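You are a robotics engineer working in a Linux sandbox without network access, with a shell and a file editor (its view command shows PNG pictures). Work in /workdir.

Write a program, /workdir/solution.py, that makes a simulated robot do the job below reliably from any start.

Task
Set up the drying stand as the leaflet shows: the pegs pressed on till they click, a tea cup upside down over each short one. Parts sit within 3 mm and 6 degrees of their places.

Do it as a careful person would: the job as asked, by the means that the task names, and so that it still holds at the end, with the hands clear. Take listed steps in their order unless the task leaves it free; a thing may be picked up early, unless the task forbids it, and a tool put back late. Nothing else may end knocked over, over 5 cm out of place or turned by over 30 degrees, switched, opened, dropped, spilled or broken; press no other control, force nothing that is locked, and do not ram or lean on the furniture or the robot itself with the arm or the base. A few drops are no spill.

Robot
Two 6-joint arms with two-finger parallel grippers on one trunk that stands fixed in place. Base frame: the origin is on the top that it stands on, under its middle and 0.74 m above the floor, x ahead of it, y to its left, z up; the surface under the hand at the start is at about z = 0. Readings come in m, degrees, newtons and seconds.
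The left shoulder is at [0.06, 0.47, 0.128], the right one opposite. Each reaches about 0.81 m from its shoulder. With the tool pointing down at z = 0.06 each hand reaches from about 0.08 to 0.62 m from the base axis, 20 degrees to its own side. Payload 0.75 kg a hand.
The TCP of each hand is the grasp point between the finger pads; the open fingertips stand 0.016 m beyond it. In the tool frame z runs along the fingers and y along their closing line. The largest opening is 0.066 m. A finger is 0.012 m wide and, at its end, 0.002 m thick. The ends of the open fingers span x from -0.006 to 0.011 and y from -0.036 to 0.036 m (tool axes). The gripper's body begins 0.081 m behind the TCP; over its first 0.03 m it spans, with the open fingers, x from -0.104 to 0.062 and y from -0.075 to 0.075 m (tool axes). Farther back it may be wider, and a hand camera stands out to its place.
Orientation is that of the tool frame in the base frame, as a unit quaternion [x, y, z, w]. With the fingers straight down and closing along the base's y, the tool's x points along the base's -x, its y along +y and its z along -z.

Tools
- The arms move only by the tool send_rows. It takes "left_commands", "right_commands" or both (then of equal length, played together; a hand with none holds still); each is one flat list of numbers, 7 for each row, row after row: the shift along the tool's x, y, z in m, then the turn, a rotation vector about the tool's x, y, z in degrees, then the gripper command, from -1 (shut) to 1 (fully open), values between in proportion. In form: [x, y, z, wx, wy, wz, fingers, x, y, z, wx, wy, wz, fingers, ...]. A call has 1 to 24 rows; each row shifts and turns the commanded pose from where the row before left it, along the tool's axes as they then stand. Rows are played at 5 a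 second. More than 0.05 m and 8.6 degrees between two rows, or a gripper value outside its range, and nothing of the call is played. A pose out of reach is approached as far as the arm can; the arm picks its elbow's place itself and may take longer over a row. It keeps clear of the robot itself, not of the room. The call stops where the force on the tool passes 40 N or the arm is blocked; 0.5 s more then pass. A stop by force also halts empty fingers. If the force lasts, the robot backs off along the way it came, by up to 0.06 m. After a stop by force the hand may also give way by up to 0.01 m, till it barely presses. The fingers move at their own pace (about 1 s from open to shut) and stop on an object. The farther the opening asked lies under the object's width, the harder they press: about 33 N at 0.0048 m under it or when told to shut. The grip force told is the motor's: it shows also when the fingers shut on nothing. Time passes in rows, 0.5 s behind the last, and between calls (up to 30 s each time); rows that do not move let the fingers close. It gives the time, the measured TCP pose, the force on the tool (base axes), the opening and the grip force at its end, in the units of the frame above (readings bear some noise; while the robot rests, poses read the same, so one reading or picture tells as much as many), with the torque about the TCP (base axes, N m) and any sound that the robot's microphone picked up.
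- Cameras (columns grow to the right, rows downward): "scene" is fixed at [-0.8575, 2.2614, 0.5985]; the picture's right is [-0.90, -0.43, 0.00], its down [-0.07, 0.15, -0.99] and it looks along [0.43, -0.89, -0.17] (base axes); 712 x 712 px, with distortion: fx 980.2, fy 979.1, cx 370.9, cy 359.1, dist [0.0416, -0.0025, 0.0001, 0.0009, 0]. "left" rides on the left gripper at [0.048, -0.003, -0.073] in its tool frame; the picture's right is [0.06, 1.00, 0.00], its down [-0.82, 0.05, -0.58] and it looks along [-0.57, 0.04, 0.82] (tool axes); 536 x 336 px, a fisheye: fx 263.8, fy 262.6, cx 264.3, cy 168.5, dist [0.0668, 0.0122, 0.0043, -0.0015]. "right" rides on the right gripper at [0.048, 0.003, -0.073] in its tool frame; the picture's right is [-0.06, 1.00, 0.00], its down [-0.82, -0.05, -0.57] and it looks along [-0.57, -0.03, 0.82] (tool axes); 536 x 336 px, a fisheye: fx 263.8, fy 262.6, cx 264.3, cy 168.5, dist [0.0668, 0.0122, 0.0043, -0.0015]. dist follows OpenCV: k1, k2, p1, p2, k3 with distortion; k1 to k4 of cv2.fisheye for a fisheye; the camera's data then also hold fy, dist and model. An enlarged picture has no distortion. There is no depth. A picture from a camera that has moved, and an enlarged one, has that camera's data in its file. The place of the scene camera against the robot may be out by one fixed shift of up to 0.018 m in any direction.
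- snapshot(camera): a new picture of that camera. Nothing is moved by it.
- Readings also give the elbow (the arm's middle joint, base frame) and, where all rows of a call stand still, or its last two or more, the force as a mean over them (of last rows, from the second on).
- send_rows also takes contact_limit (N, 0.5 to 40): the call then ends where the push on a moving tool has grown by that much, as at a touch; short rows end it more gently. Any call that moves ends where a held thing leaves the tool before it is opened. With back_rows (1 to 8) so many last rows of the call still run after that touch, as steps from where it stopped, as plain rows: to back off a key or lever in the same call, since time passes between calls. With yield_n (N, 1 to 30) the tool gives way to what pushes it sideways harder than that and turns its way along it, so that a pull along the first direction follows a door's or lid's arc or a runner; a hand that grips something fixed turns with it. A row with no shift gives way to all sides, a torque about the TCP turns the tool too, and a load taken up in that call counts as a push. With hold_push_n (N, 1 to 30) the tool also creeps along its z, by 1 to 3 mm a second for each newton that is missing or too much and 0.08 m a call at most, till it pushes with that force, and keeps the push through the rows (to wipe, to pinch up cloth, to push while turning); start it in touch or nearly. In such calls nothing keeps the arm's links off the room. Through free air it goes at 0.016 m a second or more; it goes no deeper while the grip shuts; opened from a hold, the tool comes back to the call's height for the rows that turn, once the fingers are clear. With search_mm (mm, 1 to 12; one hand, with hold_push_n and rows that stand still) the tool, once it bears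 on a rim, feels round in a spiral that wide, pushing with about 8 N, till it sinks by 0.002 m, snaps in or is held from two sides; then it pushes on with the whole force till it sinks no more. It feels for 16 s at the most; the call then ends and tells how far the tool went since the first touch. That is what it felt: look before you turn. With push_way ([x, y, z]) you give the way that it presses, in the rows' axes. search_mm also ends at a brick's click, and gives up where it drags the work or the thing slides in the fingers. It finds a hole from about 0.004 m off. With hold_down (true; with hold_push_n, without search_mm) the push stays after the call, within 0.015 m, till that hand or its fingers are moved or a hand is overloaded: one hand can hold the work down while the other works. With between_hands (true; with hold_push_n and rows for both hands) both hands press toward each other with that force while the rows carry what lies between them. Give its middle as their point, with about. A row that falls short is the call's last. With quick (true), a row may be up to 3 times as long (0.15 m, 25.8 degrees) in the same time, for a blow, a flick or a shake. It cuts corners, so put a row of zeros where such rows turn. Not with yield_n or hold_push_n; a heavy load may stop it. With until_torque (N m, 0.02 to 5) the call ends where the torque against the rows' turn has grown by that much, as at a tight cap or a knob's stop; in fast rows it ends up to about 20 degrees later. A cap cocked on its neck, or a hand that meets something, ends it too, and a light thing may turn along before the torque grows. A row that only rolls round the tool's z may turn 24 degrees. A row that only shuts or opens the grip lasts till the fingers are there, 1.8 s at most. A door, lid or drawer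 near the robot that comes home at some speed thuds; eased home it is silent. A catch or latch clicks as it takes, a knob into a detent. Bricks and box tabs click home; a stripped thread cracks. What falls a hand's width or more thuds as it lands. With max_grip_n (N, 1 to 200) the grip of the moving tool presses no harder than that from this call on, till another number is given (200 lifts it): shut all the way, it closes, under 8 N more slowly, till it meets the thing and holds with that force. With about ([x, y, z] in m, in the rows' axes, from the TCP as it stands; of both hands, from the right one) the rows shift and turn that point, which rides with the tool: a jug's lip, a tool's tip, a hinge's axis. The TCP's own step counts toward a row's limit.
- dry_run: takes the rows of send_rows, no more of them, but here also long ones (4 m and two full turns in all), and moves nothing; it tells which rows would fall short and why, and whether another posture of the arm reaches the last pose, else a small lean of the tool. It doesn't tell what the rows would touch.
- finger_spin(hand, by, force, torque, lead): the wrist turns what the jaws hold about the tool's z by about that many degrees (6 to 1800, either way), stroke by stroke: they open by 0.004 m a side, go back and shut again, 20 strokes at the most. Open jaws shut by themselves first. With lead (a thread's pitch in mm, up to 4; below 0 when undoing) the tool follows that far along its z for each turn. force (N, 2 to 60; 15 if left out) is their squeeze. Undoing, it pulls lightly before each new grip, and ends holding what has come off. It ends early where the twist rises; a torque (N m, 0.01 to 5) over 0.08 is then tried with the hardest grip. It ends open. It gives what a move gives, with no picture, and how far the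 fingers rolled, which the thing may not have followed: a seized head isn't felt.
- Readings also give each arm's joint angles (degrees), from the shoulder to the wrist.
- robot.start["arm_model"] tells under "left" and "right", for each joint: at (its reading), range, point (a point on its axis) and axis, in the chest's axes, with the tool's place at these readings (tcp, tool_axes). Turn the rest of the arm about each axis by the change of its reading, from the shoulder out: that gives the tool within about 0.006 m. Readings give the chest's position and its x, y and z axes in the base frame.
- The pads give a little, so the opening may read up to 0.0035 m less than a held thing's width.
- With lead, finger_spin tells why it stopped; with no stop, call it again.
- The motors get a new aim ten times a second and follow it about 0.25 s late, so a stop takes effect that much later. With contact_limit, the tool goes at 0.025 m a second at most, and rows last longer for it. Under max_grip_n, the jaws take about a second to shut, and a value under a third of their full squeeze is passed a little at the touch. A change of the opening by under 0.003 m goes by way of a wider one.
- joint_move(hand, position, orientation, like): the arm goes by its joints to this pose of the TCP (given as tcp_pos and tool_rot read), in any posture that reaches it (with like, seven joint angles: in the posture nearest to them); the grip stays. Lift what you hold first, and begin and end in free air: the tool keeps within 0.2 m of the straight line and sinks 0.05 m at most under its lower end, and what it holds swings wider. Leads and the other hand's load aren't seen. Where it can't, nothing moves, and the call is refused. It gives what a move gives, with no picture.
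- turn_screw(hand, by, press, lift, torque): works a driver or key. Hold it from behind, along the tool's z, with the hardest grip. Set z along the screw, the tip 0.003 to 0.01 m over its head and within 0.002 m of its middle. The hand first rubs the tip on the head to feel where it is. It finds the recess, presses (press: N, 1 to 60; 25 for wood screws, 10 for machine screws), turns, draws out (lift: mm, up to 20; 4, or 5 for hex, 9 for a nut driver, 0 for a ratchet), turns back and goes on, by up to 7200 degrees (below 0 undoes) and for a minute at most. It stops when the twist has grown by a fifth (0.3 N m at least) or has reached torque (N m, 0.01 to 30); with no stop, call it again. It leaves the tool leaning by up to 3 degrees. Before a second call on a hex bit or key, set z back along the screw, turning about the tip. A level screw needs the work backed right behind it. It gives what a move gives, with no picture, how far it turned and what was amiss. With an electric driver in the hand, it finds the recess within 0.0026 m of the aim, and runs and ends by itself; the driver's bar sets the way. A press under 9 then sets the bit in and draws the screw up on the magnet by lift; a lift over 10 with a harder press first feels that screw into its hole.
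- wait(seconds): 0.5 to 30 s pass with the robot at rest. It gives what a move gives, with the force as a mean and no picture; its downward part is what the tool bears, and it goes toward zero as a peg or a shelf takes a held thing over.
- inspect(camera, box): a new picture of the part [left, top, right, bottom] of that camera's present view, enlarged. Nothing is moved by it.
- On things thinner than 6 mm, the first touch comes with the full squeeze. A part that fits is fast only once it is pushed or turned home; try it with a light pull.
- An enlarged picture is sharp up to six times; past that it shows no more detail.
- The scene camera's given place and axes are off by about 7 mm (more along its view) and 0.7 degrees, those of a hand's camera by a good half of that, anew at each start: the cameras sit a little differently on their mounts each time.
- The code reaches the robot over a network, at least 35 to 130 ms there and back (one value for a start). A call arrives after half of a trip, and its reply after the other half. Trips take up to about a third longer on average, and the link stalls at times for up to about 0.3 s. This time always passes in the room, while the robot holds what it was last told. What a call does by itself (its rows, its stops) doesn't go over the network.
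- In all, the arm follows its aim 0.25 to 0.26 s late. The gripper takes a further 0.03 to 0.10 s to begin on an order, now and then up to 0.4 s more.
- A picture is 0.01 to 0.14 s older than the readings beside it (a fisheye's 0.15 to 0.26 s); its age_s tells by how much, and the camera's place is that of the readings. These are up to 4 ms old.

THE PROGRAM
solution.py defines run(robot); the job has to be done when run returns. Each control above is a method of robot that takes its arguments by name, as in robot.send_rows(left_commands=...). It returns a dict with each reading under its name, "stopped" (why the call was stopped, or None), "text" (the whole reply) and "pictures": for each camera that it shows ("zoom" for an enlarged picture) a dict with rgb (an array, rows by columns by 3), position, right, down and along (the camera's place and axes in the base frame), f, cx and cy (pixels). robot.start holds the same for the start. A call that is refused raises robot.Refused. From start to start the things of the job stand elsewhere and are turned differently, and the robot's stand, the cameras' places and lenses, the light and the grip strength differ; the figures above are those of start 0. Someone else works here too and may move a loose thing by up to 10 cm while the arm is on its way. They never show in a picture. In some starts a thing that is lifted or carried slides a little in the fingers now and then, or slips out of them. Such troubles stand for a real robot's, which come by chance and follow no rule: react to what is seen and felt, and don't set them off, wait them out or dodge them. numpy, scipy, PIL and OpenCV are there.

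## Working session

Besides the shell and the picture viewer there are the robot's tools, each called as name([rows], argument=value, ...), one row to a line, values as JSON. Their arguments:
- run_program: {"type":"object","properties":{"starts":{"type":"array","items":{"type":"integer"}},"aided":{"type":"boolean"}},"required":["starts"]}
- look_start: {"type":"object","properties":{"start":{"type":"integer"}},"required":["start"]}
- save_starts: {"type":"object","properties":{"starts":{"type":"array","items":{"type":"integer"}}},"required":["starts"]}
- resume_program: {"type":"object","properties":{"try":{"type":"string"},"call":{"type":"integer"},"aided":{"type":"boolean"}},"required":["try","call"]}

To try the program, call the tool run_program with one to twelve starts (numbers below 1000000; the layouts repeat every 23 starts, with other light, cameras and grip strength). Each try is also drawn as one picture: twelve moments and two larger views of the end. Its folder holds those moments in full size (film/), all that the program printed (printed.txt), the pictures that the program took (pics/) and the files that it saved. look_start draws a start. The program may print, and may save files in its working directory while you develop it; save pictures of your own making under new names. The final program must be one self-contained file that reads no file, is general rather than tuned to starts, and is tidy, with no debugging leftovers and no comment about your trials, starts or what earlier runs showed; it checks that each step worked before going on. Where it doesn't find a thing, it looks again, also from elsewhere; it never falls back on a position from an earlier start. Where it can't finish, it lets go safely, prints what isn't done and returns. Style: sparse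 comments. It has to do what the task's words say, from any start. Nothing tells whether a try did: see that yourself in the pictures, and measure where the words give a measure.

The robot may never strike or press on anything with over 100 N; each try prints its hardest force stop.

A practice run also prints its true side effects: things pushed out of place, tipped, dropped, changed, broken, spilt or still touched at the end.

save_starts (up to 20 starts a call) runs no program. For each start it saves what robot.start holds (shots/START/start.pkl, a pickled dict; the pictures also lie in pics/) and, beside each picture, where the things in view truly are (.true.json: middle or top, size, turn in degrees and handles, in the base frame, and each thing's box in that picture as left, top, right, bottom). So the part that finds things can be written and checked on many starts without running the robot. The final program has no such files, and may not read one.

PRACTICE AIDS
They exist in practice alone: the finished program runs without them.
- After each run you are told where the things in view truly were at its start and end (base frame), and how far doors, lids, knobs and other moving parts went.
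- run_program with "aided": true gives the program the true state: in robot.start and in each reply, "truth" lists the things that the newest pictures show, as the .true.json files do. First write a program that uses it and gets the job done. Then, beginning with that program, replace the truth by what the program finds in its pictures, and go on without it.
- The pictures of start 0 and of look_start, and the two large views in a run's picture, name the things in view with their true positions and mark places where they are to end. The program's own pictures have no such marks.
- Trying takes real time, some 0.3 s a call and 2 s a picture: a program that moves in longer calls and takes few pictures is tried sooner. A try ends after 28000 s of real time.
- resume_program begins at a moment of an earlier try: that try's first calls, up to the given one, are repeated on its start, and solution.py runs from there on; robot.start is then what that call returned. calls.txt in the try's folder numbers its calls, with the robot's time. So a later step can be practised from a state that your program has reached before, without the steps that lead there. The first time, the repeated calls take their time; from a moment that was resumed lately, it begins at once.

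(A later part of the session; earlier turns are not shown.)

```bash
cd /workdir; ls; wc -l src/*.py; cat src/50_arm.py
```

```text
build.py
dev
ed.py
fake.py
load.py
montage.py
pics
plot.py
runs
shots
solution.py
src
start0
t1.py
t10.py
t11.py
t12.py
t13.py
t14.py
t15.py
t16.py
t17.py
t18.py
t19.py
t2.py
t20.py
t21.py
t22.py
t23.py
t24.py
t25.py
t26.py
t27.py
t28.py
t29.py
t3.py
t30.py
t31.py
t32.py
t33.py
t34.py
t35.py
t36.py
t37.py
t38.py
t4.py
t5.py
t6.py
t7.py
t8.py
t9.py
tmp
  129 src/10_geometry.py
  230 src/20_view.py
   38 src/25_hand.py
  103 src/30_slab.py
  117 src/40_calibration.py
  115 src/45_parts.py
   35 src/46_boxes.py
   77 src/47_finding.py
   80 src/48_room.py
  200 src/50_arm.py
  120 src/55_table.py
  150 src/60_plan.py
  168 src/65_errand.py
  137 src/70_job.py
 1699 total
# ------------------------------------------------------------------- the arms

JOINT_LOW = np.array([-170, -90, -78, -80, 12, -165]) * DEG
JOINT_HIGH = np.array([170, 66, 72, 80, 120, 165]) * DEG
JOINT_SPARE = 4 * DEG
STIFFNESS = np.array([43, 265, 227, 78, 37, 10.4])
USEFUL_REACH = 0.585
FINE_JOINTS = [0, 3, 4, 5]
TOUCH = 8.0
ENTERED = 0.0035


class Trouble(Exception):
    """Something is not as expected, and the table has to be looked over anew."""


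def eased(count):
    return (1 - np.cos(np.linspace(0, np.pi, count + 1)[1:])) / 2


def sag_and_play(q):
    """How far each joint's aim must lie from the joint to bear gravity, and how much more to overcome friction."""
    tool, points, axes = chain(np.zeros(3), q)
    masses = ((0.6, points[2], 2), (0.6, points[3], 3), (0.9, tool((0, 0, -0.11)), 6))
    load = sum(mass * ((at - points)[:, 0] * axes[:, 1] - (at - points)[:, 1] * axes[:, 0]) * (np.arange(6) < joints)
               for mass, at, joints in masses)
    sag = np.array([0, -0.1, -0.35, 0, 0, 0]) - load * (0, 1.48, 0, 6.6, 3.5, 0)
    return sag * DEG, np.array([0.14, 0.47 + 0.83 * load[1], 0.47, 0.12, 0.22, 0.17]) * DEG


class Arm:
    """Moves one arm to true poses, allowing for its geometry's errors and its joints' friction."""

    def __init__(self, robot, hand):
        self.robot, self.hand = robot, hand
        start = robot.start
        self.shoulder = np.add(start["chest position"], start["arm_model"][hand]["point"][1])
        self.heard = ""
        self.read(start)
        self.kinematics = Kinematics(self.shoulder, self.reading.inv() * camera_reading(start["pictures"][hand]))
        self.aim, self.synced = self.q, False
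        self.way, self.trim = np.zeros((2, 6))
        self.gap = FULL_OPENING

    def read(self, reply):
        self.reply = reply
        self.reading = Pose(reply[self.hand + "_tcp_pos"], Rotation.from_quat(reply[self.hand + "_tool_rot"]).as_matrix())
        self.opening = reply[self.hand + "_grip_width"]
        self.q = joints_for(self.shoulder, self.reading)
        self.heard += str(reply.get("heard") or "")

    @property
    def tool(self):
        return self.kinematics.tool(self.q)

    def slack(self, tool):
        """How far within reach a pose lies, in m; negative where the arm can't take it."""
        q = self.kinematics.joints(tool)
        room = min((q - JOINT_LOW).min(), (JOINT_HIGH - q).min()) * 0.2
        return min(USEFUL_REACH - stretch(self.shoulder, tool), room)

    def joints(self, tool):
        return np.clip(self.kinematics.joints(tool), JOINT_LOW - JOINT_SPARE, JOINT_HIGH + JOINT_SPARE)

    def sync(self):
        """Rows are relative, so the commanded pose has to be made known at the start and after a stop."""
        aim = self.q + sag_and_play(self.q)[0]
        pose = chain(self.shoulder, aim)[0]
        try:
            self.read(self.robot.joint_move(hand=self.hand, position=pose.p.tolist(), like=self.reply[self.hand + "_joint angles"],
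                                            orientation=Rotation.from_matrix(pose.R).as_quat().tolist()))
        except self.robot.Refused:
            return
        self.aim, self.synced = aim, True
        self.way, self.trim = np.zeros((2, 6))

    def _rows(self, a, b):
        step = chain(self.shoulder, a)[0].inv() * chain(self.shoulder, b)[0]
        turn = rotvec(step.R) / DEG
        if norm(step.p) < 0.049 and norm(turn) < 8.5 and np.abs(b - a).max() < 20 * DEG:
            return [[*step.p, *turn]]
        return self._rows(a, (a + b) / 2) + self._rows((a + b) / 2, b)

    def send(self, aims, still=0):
        """Plays commanded joint angles as rows; raises Trouble if the arm is stopped."""
        rows = [row for a, b in zip([self.aim, *aims], aims) for row in self._rows(a, b)] + [[0] * 6] * still
        rows = [row + [2 * self.gap / FULL_OPENING - 1] for row in rows]
        for i in range(0, len(rows), 24):
            self.read(self.robot.send_rows(**{self.hand + "_commands": np.ravel(rows[i:i + 24]).tolist()}))
            if self.reply["stopped"]:
                self.aim, self.synced, self.way = self.q, False, np.zeros(6)
                raise Trouble("the %s arm was stopped: %s" % (self.hand, self.reply["stopped"]))
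        self.aim = [self.aim, *aims][-1]

    def fingers(self, gap):
        self.gap = gap
        self.send([], 1)

    def follow(self, path, still=0):
        if not self.synced:
            self.sync()
        q, aim, aims, run = self.q, self.aim, [], np.zeros(6)
        for goal in path:
            moving = np.abs(goal - q) > 0.05 * DEG
            way = np.where(moving, np.sign(goal - q), self.way)
            run = run * (way == self.way) + np.abs(goal - q) * moving
            self.way, q = way, np.where(moving, goal, q)
            sag, play = sag_and_play(goal)
            aim = np.where(moving, goal + sag + self.trim + way * play, aim)
            aims.append(aim)
        self.send(aims, still)
        self.trim = np.clip(self.trim + 0.4 * (q - self.q) * (run > 0.6 * DEG), -0.8 * DEG, 0.8 * DEG)

    def nudge(self, change):
        """Turns joints by small angles, taking up the play of those that turn round."""
        way = np.where(np.abs(change) > 0.025 * DEG, np.sign(change), 0)
        taken_up = (way - self.way) * sag_and_play(self.q)[1] * 0.8
        aim = self.aim + (change + taken_up) * (way != 0)
        self.way = np.where(way != 0, way, self.way)
        self.send([(self.aim + aim) / 2, aim])

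    def relax(self):
        if not self.synced:
            return
        self.way = np.zeros(6)
        self.send([self.q + sag_and_play(self.q)[0] + self.trim])

    def jacobian(self, point):
        _, points, axes = chain(self.shoulder, self.q + self.kinematics.zeros)
        return np.c_[np.cross(axes, self.kinematics.base.inv()(point) - points), axes].T

    def align(self, held, goal, tolerance):
        """Steers by the waist and the wrist, so that the shoulder alone can let the held frame down onto the goal."""
        weights = np.array([1 / (0.1 * MM), 1 / (0.1 * MM), 0, 1 / DEG, 1 / DEG, 3 / DEG])
        damping = np.diag(np.square(np.array([0.5, 4, 0.5, 1]) / DEG))
        for _ in range(7):
            now = self.tool * held
            jac, change = self.jacobian(now.p), np.zeros(6)
            error = goal.minus(now) + jac[:, 1] * max(now.p[2] - goal.p[2], 0) / jac[2, 1]
            if norm(error[:2]) < tolerance and abs(error[5]) < tolerance / 0.035:
                return
            a = jac[:, FINE_JOINTS] * weights[:, None]
            change[FINE_JOINTS] = np.linalg.solve(a.T @ a + damping, a.T @ (error * weights))
            self.nudge(change * (np.abs(change) > 0.15 * np.abs(change).max()))

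    def approach(self, held, goal, above=0.008):
        q = self.joints(goal * held.inv())
        q[1] -= above / norm(goal.p[:2] - self.shoulder[:2])
        self.straight(self.kinematics.tool(q), 0.012)
        self.align(held, goal, 0.55 * MM)

    def lower(self, held, goal, entry=0.0, force=TOUCH, until=None):
        """Lets the held frame down by the shoulder, gently till it is past the entry's height, then with that force.

        The other joints keep it upright from the entry on and bear their share of the load. Returns the height left.
        """
        jac = self.jacobian((self.tool * held).p)
        sinking, bearing, lever = -np.linalg.inv(jac)[:, 2], -jac[2] / STIFFNESS, -jac[2, 1]
        lag, unloaded = (sum(sag_and_play(self.q)) + self.trim)[1], self.aim
        if self.way[1] > 0:
            lag += np.clip(self.aim[1] - self.q[1] - lag, -0.4 * DEG, 0.4 * DEG) / 2
        self.way[1], self.heard = 1, ""
        for _ in range(14):
            left = (self.tool * held).p[2] - goal.p[2]
            pressing = (self.aim[1] - self.q[1] - lag) / bearing[1]
            most = force if left < entry - ENTERED else TOUCH
            if left < 0.7 * MM or pressing > most or (until and until in self.heard):
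                break
            drop = min(max(left - entry, 0) + min(most + 3 - pressing, 9) * bearing[1] * lever, left)
            aim = unloaded + sinking * max(entry - left, 0) + bearing * max(pressing - 4, 0)
            aim[1] = self.aim[1] + max(drop, MM) / lever + max(-pressing - 3, 0) * bearing[1]
            self.send([self.aim + (aim - self.aim) * t for t in (0.4, 0.8, 1)])
        return (self.tool * held).p[2] - goal.p[2]

    def line(self, start, goal, step=0.03):
        """Joint angles along a straight line of the tool."""
        d = goal.minus(start)
        count = 1 + int(np.pi / 2 * max(norm(d[:3]) / step, norm(d[3:]) / (7 * DEG)))
        return [self.joints(start.plus(d * t)) for t in eased(count)]

    def straight(self, goal, step=0.02, still=0):
        self.follow(self.line(self.tool, goal, step), still)

    def swing(self, start, goal):
        """Joint angles along a straight line of the joints."""
        a, b = self.joints(start), self.joints(goal)
        poses = [chain(self.shoulder, a + (b - a) * t)[0] for t in np.linspace(0, 1, 7)]
        steps = np.array([p.minus(o) for p, o in zip(poses, poses[1:])]).reshape(6, 2, 3)
        rate = (np.linalg.norm(steps, axis=2) / (0.04, 7.5 * DEG)).max() * 6
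        t = np.cumsum([0.3, 0.65] + [1] * int(rate) + [0.65, 0.35, 0.15])
        return [a + (b - a) * s for s in t / t[-1]]

    def at_height(self, tool, z):
        """That pose at another height, drawn in toward the shoulder if it must be."""
        wrist = tool.p - tool.R[:, 2] * WRIST_TO_TCP - self.shoulder + UP * (z - tool.p[2])
        most = np.sqrt(max((USEFUL_REACH + 0.005) ** 2 - wrist[2] ** 2, 0.01))
        inward = wrist[:2] * min(0, most / norm(wrist[:2]) - 1)
        return tool.moved(*inward, z - tool.p[2])
```

```bash
cd /workdir; cat src/55_table.py src/60_plan.py
```

```text
# ------------------------------------------------------ what is on the table

ANYTHING = np.array([(0.4, 0, 0, 1, 1, 0, 0.125, 0)])
SEATED = spread(0.003, 0.003, 0.1 * MM, 0.1 * DEG, 0.1 * DEG, 0.1)


def places_for(kind):
    """Where the parts of a kind go in the slab's frame, in an order that keeps the hand clear of those before."""
    spots = {PEG: STUDS, CUP: STUDS, HOOP: HOOP_FRAMES[::-1], TALL_PEG: [TALL_STUD]}.get(kind, [HOLDER_FRAME])
    if kind is DIVIDER:
        return [standing(*HOLDER_FRAME, 90 * DEG, SLAB_TOP + 0.003)]
    return [standing(*spot, z=SLAB_TOP) for spot in spots]


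class Table:
    def __init__(self):
        self.slab = self.room = None
        self.things, self.foreign, self.stand = [], [], []

    def obstacles(self, but=None):
        if self.room is None:
            return ROBOT_BOXES
        return np.vstack([self.room, slab_boxes(self.slab), *self.foreign, *self.stand,
                          *(boxes_of(t.kind, t.pose) for t in self.things if t is not but)])

    def loose(self, kind):
        return [t for t in self.things if t.kind is kind and t.place is None]

    def filled(self, kind):
        return {t.place: t for t in self.things if t.kind is kind and t.place is not None}

    def vacant(self, kind):
        """The places that are ready for a part of this kind."""
        ready = self.filled({CUP: PEG, DIVIDER: HOLDER}[kind]) if kind in (CUP, DIVIDER) else range(kind.count)
        return sorted(set(ready) - set(self.filled(kind)))

    def seat(self, kind, place):
        if kind is DIVIDER and self.filled(HOLDER):
            return self.filled(HOLDER)[0].pose * standing(0, 0, 90 * DEG, 0.003)
        return self.slab * places_for(kind)[place]

    def facing(self, view, thing):
        """The picture without the things that may hide this one."""
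        far = norm(thing.pose.p[:2] - view.pose.p[:2])
        return view.without([t for t in self.things if norm(t.pose.p[:2] - view.pose.p[:2]) < far - 0.005])

    def refit(self, views, thing):
        """A thing's pose in these pictures, the share of its outline that fits, and how much of that is in sight."""
        kind, views = thing.kind, [self.facing(view, thing) for view in views]
        if thing.place is None:
            pose, _, tally = fit_part(views, kind.pieces, kind.material, thing.pose, ON_TABLE)
        else:
            pose, _, tally = fit_part(views, kind.seated, kind.material, thing.pose, SEATED, (3 * MM, 2 * MM, MM))
        fitting, in_sight = tally.sum(0)
        return pose, fitting / max(in_sight, 1), in_sight

    def gone(self, view, thing):
        _, share, in_sight = self.refit([view], thing)
        return in_sight > 70 and share < 0.2

    def sight_slab(self, view, spot):
        """What the picture's frames tell of the arm's error at a spot, and whether they are in place (None: can't tell)."""
        view, camera = view.without(self.things), self.slab.inv() * view.pose
        in_sight = (view.visible(view.project(self.slab(RIMS)), 4) & (np.linalg.norm(RIMS - camera.p, axis=1) < 0.35)).sum()
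        tracked, _, marks = track_slab(view, camera, spread(1.5 * MM, 1.5 * MM, 0.3 * MM, 0.1 * DEG, 0.1 * DEG, 0.3 * DEG))
        error = ((view.pose * tracked.inv() * self.slab.inv())(spot) - spot) * (1, 1, 0) * (marks >= 30)
        return error, None if in_sight < 30 else bool(marks > 0.3 * in_sight and norm(error) < 3 * MM)

    def locate_slab(self, views, kinematics):
        if self.slab is not None:
            votes = [self.sight_slab(view, self.slab.p)[1] for view in views]
            if votes.count(True) >= votes.count(False):
                return
        before = {hand: k.errors for hand, k in kinematics.items()}
        slab, agreeing = calibrate(views, kinematics)
        if min(agreeing.values()) < 3:
            for hand, errors in before.items():
                kinematics[hand].set(errors)
            raise Trouble("the slab was not seen well enough")
        for thing in self.things:
            if thing.place is not None:
                thing.pose = slab * self.slab.inv() * thing.pose
        self.slab = slab

    def confirm(self, views, thing):
        """Brings a thing's pose up to date; False where it isn't there any more."""
        if thing.kind in (PEG, TALL_PEG) and thing.place is not None:
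            return True
        pose, share, in_sight = self.refit(views_of(views, thing.pose(thing.kind.core)), thing)
        if in_sight < 60:
            return True
        if share < (0.4 if thing.place is None else 0.2):
            return False
        thing.pose = pose
        if thing.kind is CUP and thing.place is not None and norm(pose.p - self.seat(CUP, thing.place).p) > 2.3 * MM:
            thing.place = None
        return True

    def search(self, views):
        """Finds the parts that aren't accounted for."""
        for kind in KINDS:
            missing = kind.count - sum(t.kind is kind for t in self.things)
            if missing:
                taken = [*self.room, slab_boxes(self.slab)[0], *(box for t in self.things for box in boxes_of(t.kind, t.pose))]
                allowed = ~within(taken, 0.005) & (CELLS[:, 1] < 0.42) & (CELLS[:, 0] > 0)
                for _, pose in find(views, kind, Pose(UP * kind.foot), allowed, missing):
                    self.things.append(Thing(kind, standing(*pose.p[:2], pose.yaw, kind.foot)))
                    if kind is DIVIDER:
                        self.stand = [stand_box(pose)]

    def update(self, views, kinematics):
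        self.locate_slab(views, kinematics)
        if self.room is None:
            self.room = find_room(views, self.slab)
        self.things = [t for t in self.things if self.confirm(views, t)]
        self.search(views)
        self.foreign = []
        self.foreign = find_foreign([view.without(self.things) for view in views], self.obstacles())


# ------------------------------------------------------------------- planning

# A grip: its height on the part, the hand's heading against the part's length, the width held, and a handicap.
Grip = namedtuple("Grip", "height turn width handicap")
GRIPS = {
    PEG: [Grip(0.032, 0, 0.018, 0)],
    TALL_PEG: [Grip(0.06, 0, 0.017, 0)],
    CUP: [Grip(0.038, 0, 0.047, 0)],
    HOOP: [Grip(0.045, 90 * DEG, 0.051, 0), Grip(0.069, 0, 0.005, 2)],
    HOLDER: [Grip(0.055, 0, 0.056, 0)],
    DIVIDER: [Grip(0.075, 0, 0.003, 0), Grip(0.08, 90 * DEG, 0.036, 0)],
}
LEANS = np.array([-28, -15, 0, 12, 24, 35, 45, 55]) * DEG
PINCH = np.array([3, 0, 8]) * MM
STAND_OFF = 0.065
HOVER = 0.035
AWKWARD, NO_WAY = 7.0, 100.0
Move = namedtuple("Move", "cost arm grip lean source target")


def gap_for(grip):
    return min(grip.width + 0.022, FULL_OPENING)


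def grasp_pose(part, grip, lean):
    axes = part.R @ tool_axes(grip.turn, lean)
    return Pose(part(UP * grip.height) - axes @ PINCH, axes)


def backed_off(tool, distance=STAND_OFF):
    return tool.moved(*(tool.R[:, 2] * -distance))


def room_for(arm, tools, gap, boxes, load=()):
    """The least distance of the fingers, the gripper, the arm's links and a load from the boxes and the table."""
    hand = np.vstack([finger_points(gap), BODY_POINTS, *load])
    thick = np.r_[np.where(hand[:, 2] < -0.06, 0.004, 0), np.full(6, 0.04)]
    least = np.inf
    for tool in tools:
        elbow, wrist = chain(arm.shoulder, arm.kinematics.joints(tool) + arm.kinematics.zeros)[1][2:4]
        points = np.vstack([tool(hand), np.linspace(wrist, elbow, 6)])
        near = boxes[clearance(boxes, tool.p[None] * (1, 1, 0), each=True)[:, 0] < 0.45]
        near = near[near[:, 6] + near[:, 7] * near[:, 3] > points[:, 2].min() - 0.04]
        free = np.minimum(clearance(near, points), points[:, 2] + 0.002) if len(near) else points[:, 2]
        least = min(least, (free - thick).min())
    return least


def frames_in_sight(arm, tool, slab):
    """Roughly the share of the slab's frames that the hand's camera sees past the fingers."""
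    q = (tool * arm.kinematics.mount).inv()(slab(RIMS))
    across, down = np.arctan2(q[:, :2], q[:, 2:]).T / DEG
    return np.mean((np.abs(across) < np.where(down < -8, 52, 10)) & (np.abs(down) < 33))


def turns_of(kind, pose):
    """The poses in which the part looks the same."""
    if pose.tilt > 45 * DEG and not kind.period:
        level = np.arctan2(-pose.R[2, 1], -pose.R[2, 0])
        return [pose * standing(0, 0, level + a) for a in (0, np.pi)]
    return [pose * standing(0, 0, a) for a in np.arange(0, 2 * np.pi - 1e-6, kind.period or 15 * DEG)]


def stance(arm, kind, pose, grip, lean, boxes, slab=None):
    """The cost of taking a part there with that grip, or of setting it on the slab, and the part's pose that goes with it."""
    rated = []
    for part in turns_of(kind, pose):
        tool = grasp_pose(part, grip, lean)
        above = [tool.moved(z=HOVER), backed_off(tool)]
        slack = min(arm.slack(t) for t in (tool, *above))
        if slack > 0 and tool.R[2, 2] < -0.4:
            cost = 2 * (1 - min(slack, 0.03) / 0.03) ** 2 + (arm.kinematics.joints(tool)[3] / (50 * DEG)) ** 2
            if slab is not None:
                cost += 1.5 * (1 - min(frames_in_sight(arm, above[0], slab), 0.4) / 0.4) ** 2
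            rated.append((cost, part, [tool, backed_off(tool, STAND_OFF / 2), above[1]]))
    best = (NO_WAY, pose)
    for cost, part, tools in sorted(rated, key=lambda r: r[0]):
        if cost >= best[0]:
            break
        room = room_for(arm, tools[:1], gap_for(grip), boxes)
        if room > 0.003 and lean:
            room = min(room, room_for(arm, tools[1:], gap_for(grip), boxes))
        cost += 6 * (1 - min(room, 0.016) / 0.016) ** 2
        if room > 0.003 and cost < best[0]:
            best = (cost, part)
    return best


def stances(arms, kind, pose, boxes, slab=None):
    return {(arm, grip, lean): stance(arm, kind, pose, grip, lean, boxes, slab)
            for arm in arms for grip in GRIPS[kind] for lean in LEANS}


def best_move(sources, targets):
    """The cheapest way to carry a part, given the stances at both ends."""
    return min((Move(source[0] + targets[key][0] + key[1].handicap + (key[2] / (32 * DEG)) ** 2, *key, source[1], targets[key][1])
                for key, source in sources.items()), key=lambda move: move.cost)


def free_spots(boxes, count=6):
    """Spots on the table, within easy reach, with room all round."""
    spots = lattice(np.arange(0.16, 0.5, 0.02), np.arange(-0.5, 0.3, 0.02), [0.005])
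    room, found = np.minimum(clearance(boxes, spots), 0.1) - 0.05 * np.linalg.norm(spots - (0.25, -0.05, 0), axis=1), []
    while len(found) < count and room.max() > 0.035:
        found.append(spots[room.argmax(), :2])
        room[np.linalg.norm(spots[:, :2] - found[-1], axis=1) < 0.1] = 0
    return found


def best_relay(arms, thing, sources, targets, boxes):
    """The cheapest move to a free spot on the table, counting the way on from there."""
    best = Move(NO_WAY, *[None] * 5)
    for spot in free_spots(boxes):
        for yaw in np.arange(0, thing.kind.period or 1e-6, 45 * DEG):
            there = stances(arms, thing.kind, standing(*spot, yaw), boxes)
            move = best_move(sources, there)
            cost = move.cost + (best_move(there, targets).cost if targets else 0)
            if cost < best.cost:
                best = move._replace(cost=cost)
    return best


def plan(arms, table, kind):
    """The next part of a kind to take, how, and its place; no place where it is only to be set down elsewhere."""
    loose, places = table.loose(kind), table.vacant(kind)
    count = min(len(loose), len(places))
    sources = [stances(arms, kind, t.pose, table.obstacles(t)) for t in loose]
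    on_slab = next((t for t in loose if norm(t.pose.p - table.seat(kind, places[0]).p) < 0.03), None)
    boxes = table.obstacles(loose[0] if len(loose) == 1 else on_slab)
    targets = [stances(arms, kind, table.seat(kind, place), boxes, table.slab) for place in places[:count]]
    moves = [[best_move(s, t) for t in targets] for s in sources]
    first = min(permutations(range(len(loose)), count),
                key=lambda order: sum(moves[i][j].cost * (1 if j else 1.5) for j, i in enumerate(order)))[0]
    if on_slab:
        first = loose.index(on_slab)
    thing, move = loose[first], moves[first][0]
    if move.cost > AWKWARD and kind is not DIVIDER:
        relay = best_relay(arms, thing, sources[first], targets[0], table.obstacles(thing))
        if relay.cost + AWKWARD / 2 < min(move.cost, NO_WAY):
            return thing, relay, None
    if move.cost < NO_WAY:
        return thing, move, places[0]
    others = [t for t in table.things if t.place is None and t is not thing and t.kind is not DIVIDER]
    for other in sorted(others, key=lambda t: norm(t.pose.p - thing.pose.p))[:2]:
        relay = best_relay(arms, other, stances(arms, other.kind, other.pose, table.obstacles(other)), None, table.obstacles())
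        if relay.cost < NO_WAY and norm(other.pose.p - thing.pose.p) < 0.15:
            return other, relay, None
    raise Trouble("there is no way to take the " + kind.name)
```

```bash
cd /workdir; cat src/65_errand.py src/70_job.py
```

```text
# ------------------------------------------------------------ moving one part

# How far above its seat a part is clear of what receives it, and where it has to be in line with it.
CLEAR = {PEG: 0.012, TALL_PEG: 0.012, CUP: 0.048, HOOP: 0.008, HOLDER: 0.008, DIVIDER: 0.067}
ENTRY = {**CLEAR, CUP: 0.0, DIVIDER: 0.063}
LOOK_OVER = 0.028
PRESS = 28.0
# How far a held part may be from a guess, in the tool's axes, and how far to search for its outline.
FIRM = (spread(0.6 * MM, 0.2 * MM, 0.3 * MM, 0.3 * DEG, 0.5 * DEG, 0.5 * DEG), (2.5 * MM, 1.2 * MM))
SLID = (spread(4 * MM, 0.3 * MM, 4 * MM, 0.4 * DEG, 0.6 * DEG, 0.6 * DEG), (7 * MM, 4 * MM, 2 * MM, 1.2 * MM))
TURNED = (spread(4 * MM, 0.4 * MM, 4 * MM, DEG, 6 * DEG, 5 * DEG), SLID[1])
GUESSES = [(0, 0, FIRM), (0, 0, SLID), (0.009, 0, SLID), (0, 0, TURNED),
           *((drop, pivot * DEG, TURNED) for drop in (0.002, 0.012) for pivot in (-14, 14))]
AIMS = np.array([(0, 0, 0)] * 2 + [(np.cos(a), np.sin(a), 0) for a in np.arange(5) * 144 * DEG]) * 0.9 * MM


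class Errand:
    def __init__(self, job, thing, move):
        self.job, self.table, self.thing, self.move = job, job.table, thing, move
        self.arm, self.grip, self.kind = move.arm, move.grip, thing.kind
        self.held = None

    @property
    def holding(self):
        width = self.grip.width
        return self.held is not None and max(width - 0.004, 0.0008) < self.arm.opening < width + 0.002

    def check_grip(self):
        if not self.holding:
            raise Trouble("the %s is not between the fingers" % self.kind.name)

    def pick(self):
        arm, thing, lean = self.arm, self.thing, self.move.lean
        arm.gap = gap_for(self.grip)
        self.job.travel(arm, backed_off(grasp_pose(self.move.source, self.grip, lean)))
        view = self.job.look(arm)
        thing.pose = self.move.source
        part, share, _ = self.table.refit([view], thing)
        if share < 0.45 or norm(part.p - thing.pose.p) > 0.005:
            raise Trouble("the %s is no longer where it was" % self.kind.name)
        near = [t for t in self.table.things if t.place is None and t is not thing and norm(t.pose.p - part.p) < 0.18]
        if not self.job.just_surveyed and any(self.table.gone(view, t) for t in near):
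            raise Trouble("a part near the %s has been moved" % self.kind.name)
        self.job.just_surveyed = False
        thing.pose = part if self.kind.period else Pose(part.p, thing.pose.R)
        self.close_on(thing.pose)
        arm.straight(arm.tool.moved(z=0.03))

    def close_on(self, part):
        arm, tool = self.arm, grasp_pose(part, self.grip, self.move.lean)
        arm.straight(tool.moved(z=MM))
        arm.align(Pose(), tool, 1.3 * MM)
        if arm.tool.p[2] > tool.p[2] + 2.5 * MM and arm.lower(Pose(), tool.moved(z=MM)) > 4 * MM:
            raise Trouble("the fingers met something at the " + self.kind.name)
        arm.fingers(0)
        held = arm.tool.inv() * part
        self.held = held.moved(y=-held(UP * self.grip.height)[1])
        self.check_grip()

    def measure(self):
        """Sees how the part sits in the hand, and returns the picture."""
        self.check_grip()
        view, middle = self.job.look(self.arm), Pose(UP * self.grip.height)
        axes, prior = np.kron(np.eye(2), view.tool.R), view.tool * self.held * middle
        pieces = [piece - middle.p for piece in self.kind.pieces]
        pose, fitting, in_sight = prior, -np.inf, 0
        for drop, pivot, (info, reaches) in GUESSES:
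            guess = prior.plus(np.r_[-UP * drop, view.tool.R[:, 1] * pivot])
            other, _, tally = fit_part([view], pieces, self.kind.material, guess, axes @ info @ axes.T, reaches)
            if tally[0, 0] > 1.15 * fitting + 3:
                pose, (fitting, in_sight) = other, tally[0]
            if fitting > 0.85 * in_sight:
                break
        if fitting < 0.4 * in_sight:
            raise Trouble("the %s has shifted in the hand" % self.kind.name)
        self.thing.pose = pose * middle.inv()
        self.held = view.tool.inv() * self.thing.pose
        return view

    def hover(self, target, height):
        """Holds the part over the target; returns the picture from there and the target, turned to suit a round part."""
        self.job.travel(self.arm, target.moved(z=height) * self.held.inv(), self.thing, self.held)
        view = self.measure()
        if not self.kind.period:
            target = standing(*target.p[:2], self.thing.pose.yaw, target.p[2])
        tool = target * self.held.inv()
        if self.arm.slack(tool) < -0.01 or room_for(self.arm, [tool], gap_for(self.grip), self.table.obstacles(self.thing)) < -0.002:
            raise Trouble("the %s sits badly in the hand" % self.kind.name)
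        return view, target

    def enter(self, seat):
        """Lets the part down into its seat; False where it doesn't get there."""
        arm, held, entry = self.arm, self.held, ENTRY[self.kind]
        arm.approach(held, seat.moved(z=max(entry - MM, 0)))
        self.check_grip()
        if self.kind in (PEG, TALL_PEG):
            with suppress(Trouble):
                arm.lower(held, seat.moved(z=-0.004), entry + 0.004, PRESS, "snap")
            return "snap" in arm.heard
        if self.kind is DIVIDER:
            if arm.lower(held, seat.moved(z=entry - 0.008), 0.008) > 0.0035:
                return False
            arm.straight(seat.moved(z=0.006) * held.inv(), 0.01)
            return arm.lower(held, seat) < 0.0035
        return arm.lower(held, seat.moved(z=0.3 * MM), entry) < 0.0035

    def put(self, place):
        arm, thing, kind = self.arm, self.thing, self.kind
        seat = min(turns_of(kind, self.table.seat(kind, place)), key=lambda p: norm(p.minus(self.move.target)))
        for aim in AIMS:
            view, seat = self.hover(seat, CLEAR[kind] + LOOK_OVER)
            error, in_place = self.table.sight_slab(view, seat.p)
            if in_place is False:
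                raise Trouble("the slab has been moved")
            if self.enter(seat.moved(*(error + aim))):
                break
            self.check_grip()
            arm.straight(arm.tool.moved(z=seat.p[2] + CLEAR[kind] + 0.012 - (arm.tool * self.held).p[2]))
        else:
            raise Trouble("the %s doesn't go into its place" % kind.name)
        thing.pose, thing.place = seat, place
        view = self.let_go()
        if kind not in (PEG, TALL_PEG):
            pose, share, in_sight = self.table.refit([view], thing)
            if in_sight > 40 and share < 0.2:
                raise Trouble("the %s didn't stay in its place" % kind.name)
            thing.pose = pose.moved(*-self.table.sight_slab(view, seat.p)[0])
        if kind is CUP and norm(thing.pose.p - seat.p) > 1.8 * MM:
            thing.place = None

    def set_down(self, target):
        target = self.hover(target, LOOK_OVER)[1]
        self.arm.approach(self.held, target)
        self.arm.lower(self.held, target)
        self.thing.pose = target
        self.thing.pose, share, _ = self.table.refit([self.let_go()], self.thing)
        if share < 0.45:
            raise Trouble("the %s didn't stay where it was set down" % self.kind.name)

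    def let_go(self):
        """Opens the hand and backs off; returns the picture from there."""
        arm = self.arm
        arm.relax()
        arm.fingers(gap_for(self.grip))
        self.held = None
        arm.straight(backed_off(arm.tool), still=2)
        return self.job.look(arm)

    def take_back(self):
        arm, source = self.arm, self.move.source
        arm.straight(arm.at_height(arm.tool, arm.tool.p[2] + 0.025))
        self.job.travel(arm, source.moved(z=LOOK_OVER) * self.held.inv(), self.thing, self.held)
        arm.straight(source.moved(z=0.01) * self.held.inv(), 0.012)
        self.thing.pose = source
        arm.lower(self.held, source, 0.01)
        arm.relax()

    def give_up(self):
        """Takes a part that is still in the hand back to where it was, and clears the hand."""
        arm = self.arm
        if self.holding and self.thing.place is None:
            with suppress(Trouble):
                self.take_back()
        arm.fingers(gap_for(self.grip))
        self.held = None
        arm.straight(arm.at_height(backed_off(arm.tool, 0.04), arm.tool.p[2] + 0.04))


# -------------------------------------------------------------------- the job

# Where the hands look from: x, y, z, heading, lean, roll.
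LOOKS = {
    "right": [(0.34, -0.42, 0.16, 80, 30, 0), (0.46, -0.35, 0.27, 60, 30, -15), (0.37, -0.2, 0.19, 140, -20, 15),
              (0.4, -0.18, 0.18, 160, 30, 0), (0.33, -0.01, 0.26, 90, 30, 0), (0.23, 0.01, 0.16, 10, 30, 15),
              (0.25, -0.13, 0.17, -20, 30, 15), (0.29, -0.07, 0.19, -50, -20, -15), (0.24, -0.12, 0.19, -70, -20, 0),
              (0.3, -0.32, 0.26, -60, 30, 0), (0.41, -0.28, 0.24, -90, -10, 0), (0.28, -0.46, 0.3, -100, -20, 0),
              (0.31, -0.52, 0.28, 0, -20, 0), (0.46, -0.51, 0.28, 90, -20, 0)],
    "left": [(0.31, 0.24, 0.26, 30, -10, 0), (0.27, 0.11, 0.26, 30, -20, 0), (0.22, 0.09, 0.23, 0, 30, 0),
             (0.19, 0.01, 0.23, -10, -10, -15), (0.38, 0.12, 0.24, -70, 30, 15), (0.41, 0.08, 0.25, -80, 30, -15),
             (0.37, 0.11, 0.24, -160, 30, 15), (0.33, 0.09, 0.22, 170, -20, -15), (0.21, 0.38, 0.28, -110, -20, 0),
             (0.42, 0.37, 0.28, -90, 0, 0)]}
LOOKS_AT_SLAB = 9
PARK = {"left": Pose((0.3, 0.45, 0.31), tool_axes(0)), "right": Pose((0.3, -0.48, 0.26), tool_axes(0))}
ORDER = (PEG, CUP, HOOP, HOLDER, DIVIDER, TALL_PEG)
SPARE_TRIES = 4


class Job:
    def __init__(self, robot):
        self.robot = robot
        self.arms = [Arm(robot, hand) for hand in HANDS]
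        self.table, self.gains = Table(), {}
        self.tries = {kind: 2 * kind.count + SPARE_TRIES for kind in ORDER}
        self.just_surveyed = False

    def travel(self, arm, goal, carried=None, held=None):
        """Goes over everything on the table to a pose; an empty hand also over whatever may have been moved."""
        if not arm.synced:
            arm.sync()
        start, boxes = arm.tool, self.table.obstacles(carried)
        load = [held(carried.kind.points)] if carried else []
        gap = round(max(arm.opening, arm.gap) + 0.002, 3)

        def room(path, *more):
            return room_for(arm, [arm.kinematics.tool(q) for q in path], gap, np.vstack([boxes, *more]), load)
        wanted = min(0.015, room([arm.q, arm.joints(goal)]) - 0.002)
        best = (-np.inf, None)
        for z in max(start.p[2], goal.p[2]) + np.arange(0, 0.26, 0.02):
            up, down = arm.at_height(start, z), arm.at_height(goal, z)
            rise = arm.line(start, up) if z > start.p[2] + 0.003 else []
            sink = arm.line(down, goal) if z > goal.p[2] + 0.001 else []
            swing = arm.swing(up, down)
            over = room(swing) - wanted if len(swing) <= 6 else room(swing[1:-1], *([] if carried else ANYTHING)) - 0.02
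            score = min(over, room(rise[::2] + sink[::2]) - wanted)
            if score > best[0] + 0.001:
                best = (score, rise + swing + sink)
            if score >= 0:
                break
        arm.follow(best[1], still=2)

    def use(self, arm):
        """Parks the other arms."""
        for other in self.arms:
            if other is not arm and norm(other.tool.p - PARK[other.hand].p) > 0.03:
                self.travel(other, PARK[other.hand])

    def view(self, arm, picture, opening):
        return HandView(picture, self.gains[arm.hand], arm.hand, arm.kinematics, arm.kinematics.joints_of(picture), opening)

    def look(self, arm):
        return self.view(arm, self.robot.snapshot(camera=arm.hand)["pictures"][arm.hand], arm.opening)

    def look_round(self, arm, looks):
        self.use(arm)
        arm.gap, pictures = FULL_OPENING, []
        for x, y, z, *angles in looks:
            tool = Pose((x, y, z), tool_axes(*np.multiply(angles, DEG)))
            if room_for(arm, [tool], FULL_OPENING, self.table.obstacles()) < 0.025:
                tool = arm.at_height(tool, z + 0.025)
            self.travel(arm, tool)
            pictures.append(self.robot.snapshot(camera=arm.hand)["pictures"][arm.hand])
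        if arm.hand not in self.gains:
            self.gains[arm.hand] = white_balance(pictures)
        return [self.view(arm, picture, FULL_OPENING) for picture in pictures]

    def survey(self):
        """Looks the whole table over."""
        views = [view for arm in self.arms[::-1] for view in self.look_round(arm, LOOKS[arm.hand])]
        self.use(None)
        self.table.update(views, {arm.hand: arm.kinematics for arm in self.arms})
        self.just_surveyed = True

    def inspect(self):
        """Looks the stand over once more."""
        views = self.look_round(self.arms[1], LOOKS["right"][:LOOKS_AT_SLAB])
        for thing in self.table.things:
            if thing.place is not None and not self.table.confirm(views, thing):
                raise Trouble("a %s is out of its place" % thing.kind.name)

    def advance(self, kind):
        if not self.table.loose(kind):
            self.tries[kind] //= 3
            raise Trouble("a %s has not been found" % kind.name)
        thing, move, place = plan(self.arms, self.table, kind)
        self.use(move.arm)
        errand = Errand(self, thing, move)
        try:
            errand.pick()
            if place is None:
                errand.set_down(move.target)
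            else:
                errand.put(place)
        except Trouble:
            errand.give_up()
            raise

    def work(self):
        tries = self.tries
        surveyed = inspected = False
        for _ in range(sum(tries.values()) + SPARE_TRIES):
            try:
                if not surveyed:
                    self.survey()
                surveyed = True
                kind = next((k for k in ORDER if self.table.vacant(k) and tries[k]), None)
                if kind:
                    tries[kind], inspected = tries[kind] - 1, False
                    self.advance(kind)
                elif inspected:
                    return
                else:
                    inspected = True
                    self.inspect()
            except Trouble as trouble:
                print("Looking again:", trouble)
                surveyed = False


def run(robot):
    job = Job(robot)
    job.work()
    job.use(None)
    undone = ["%d x %s" % (kind.count - len(job.table.filled(kind)), kind.name)
              for kind in ORDER if len(job.table.filled(kind)) < kind.count]
    print("Not in place: " + ", ".join(undone) if undone else "The drying stand is set up.")
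```

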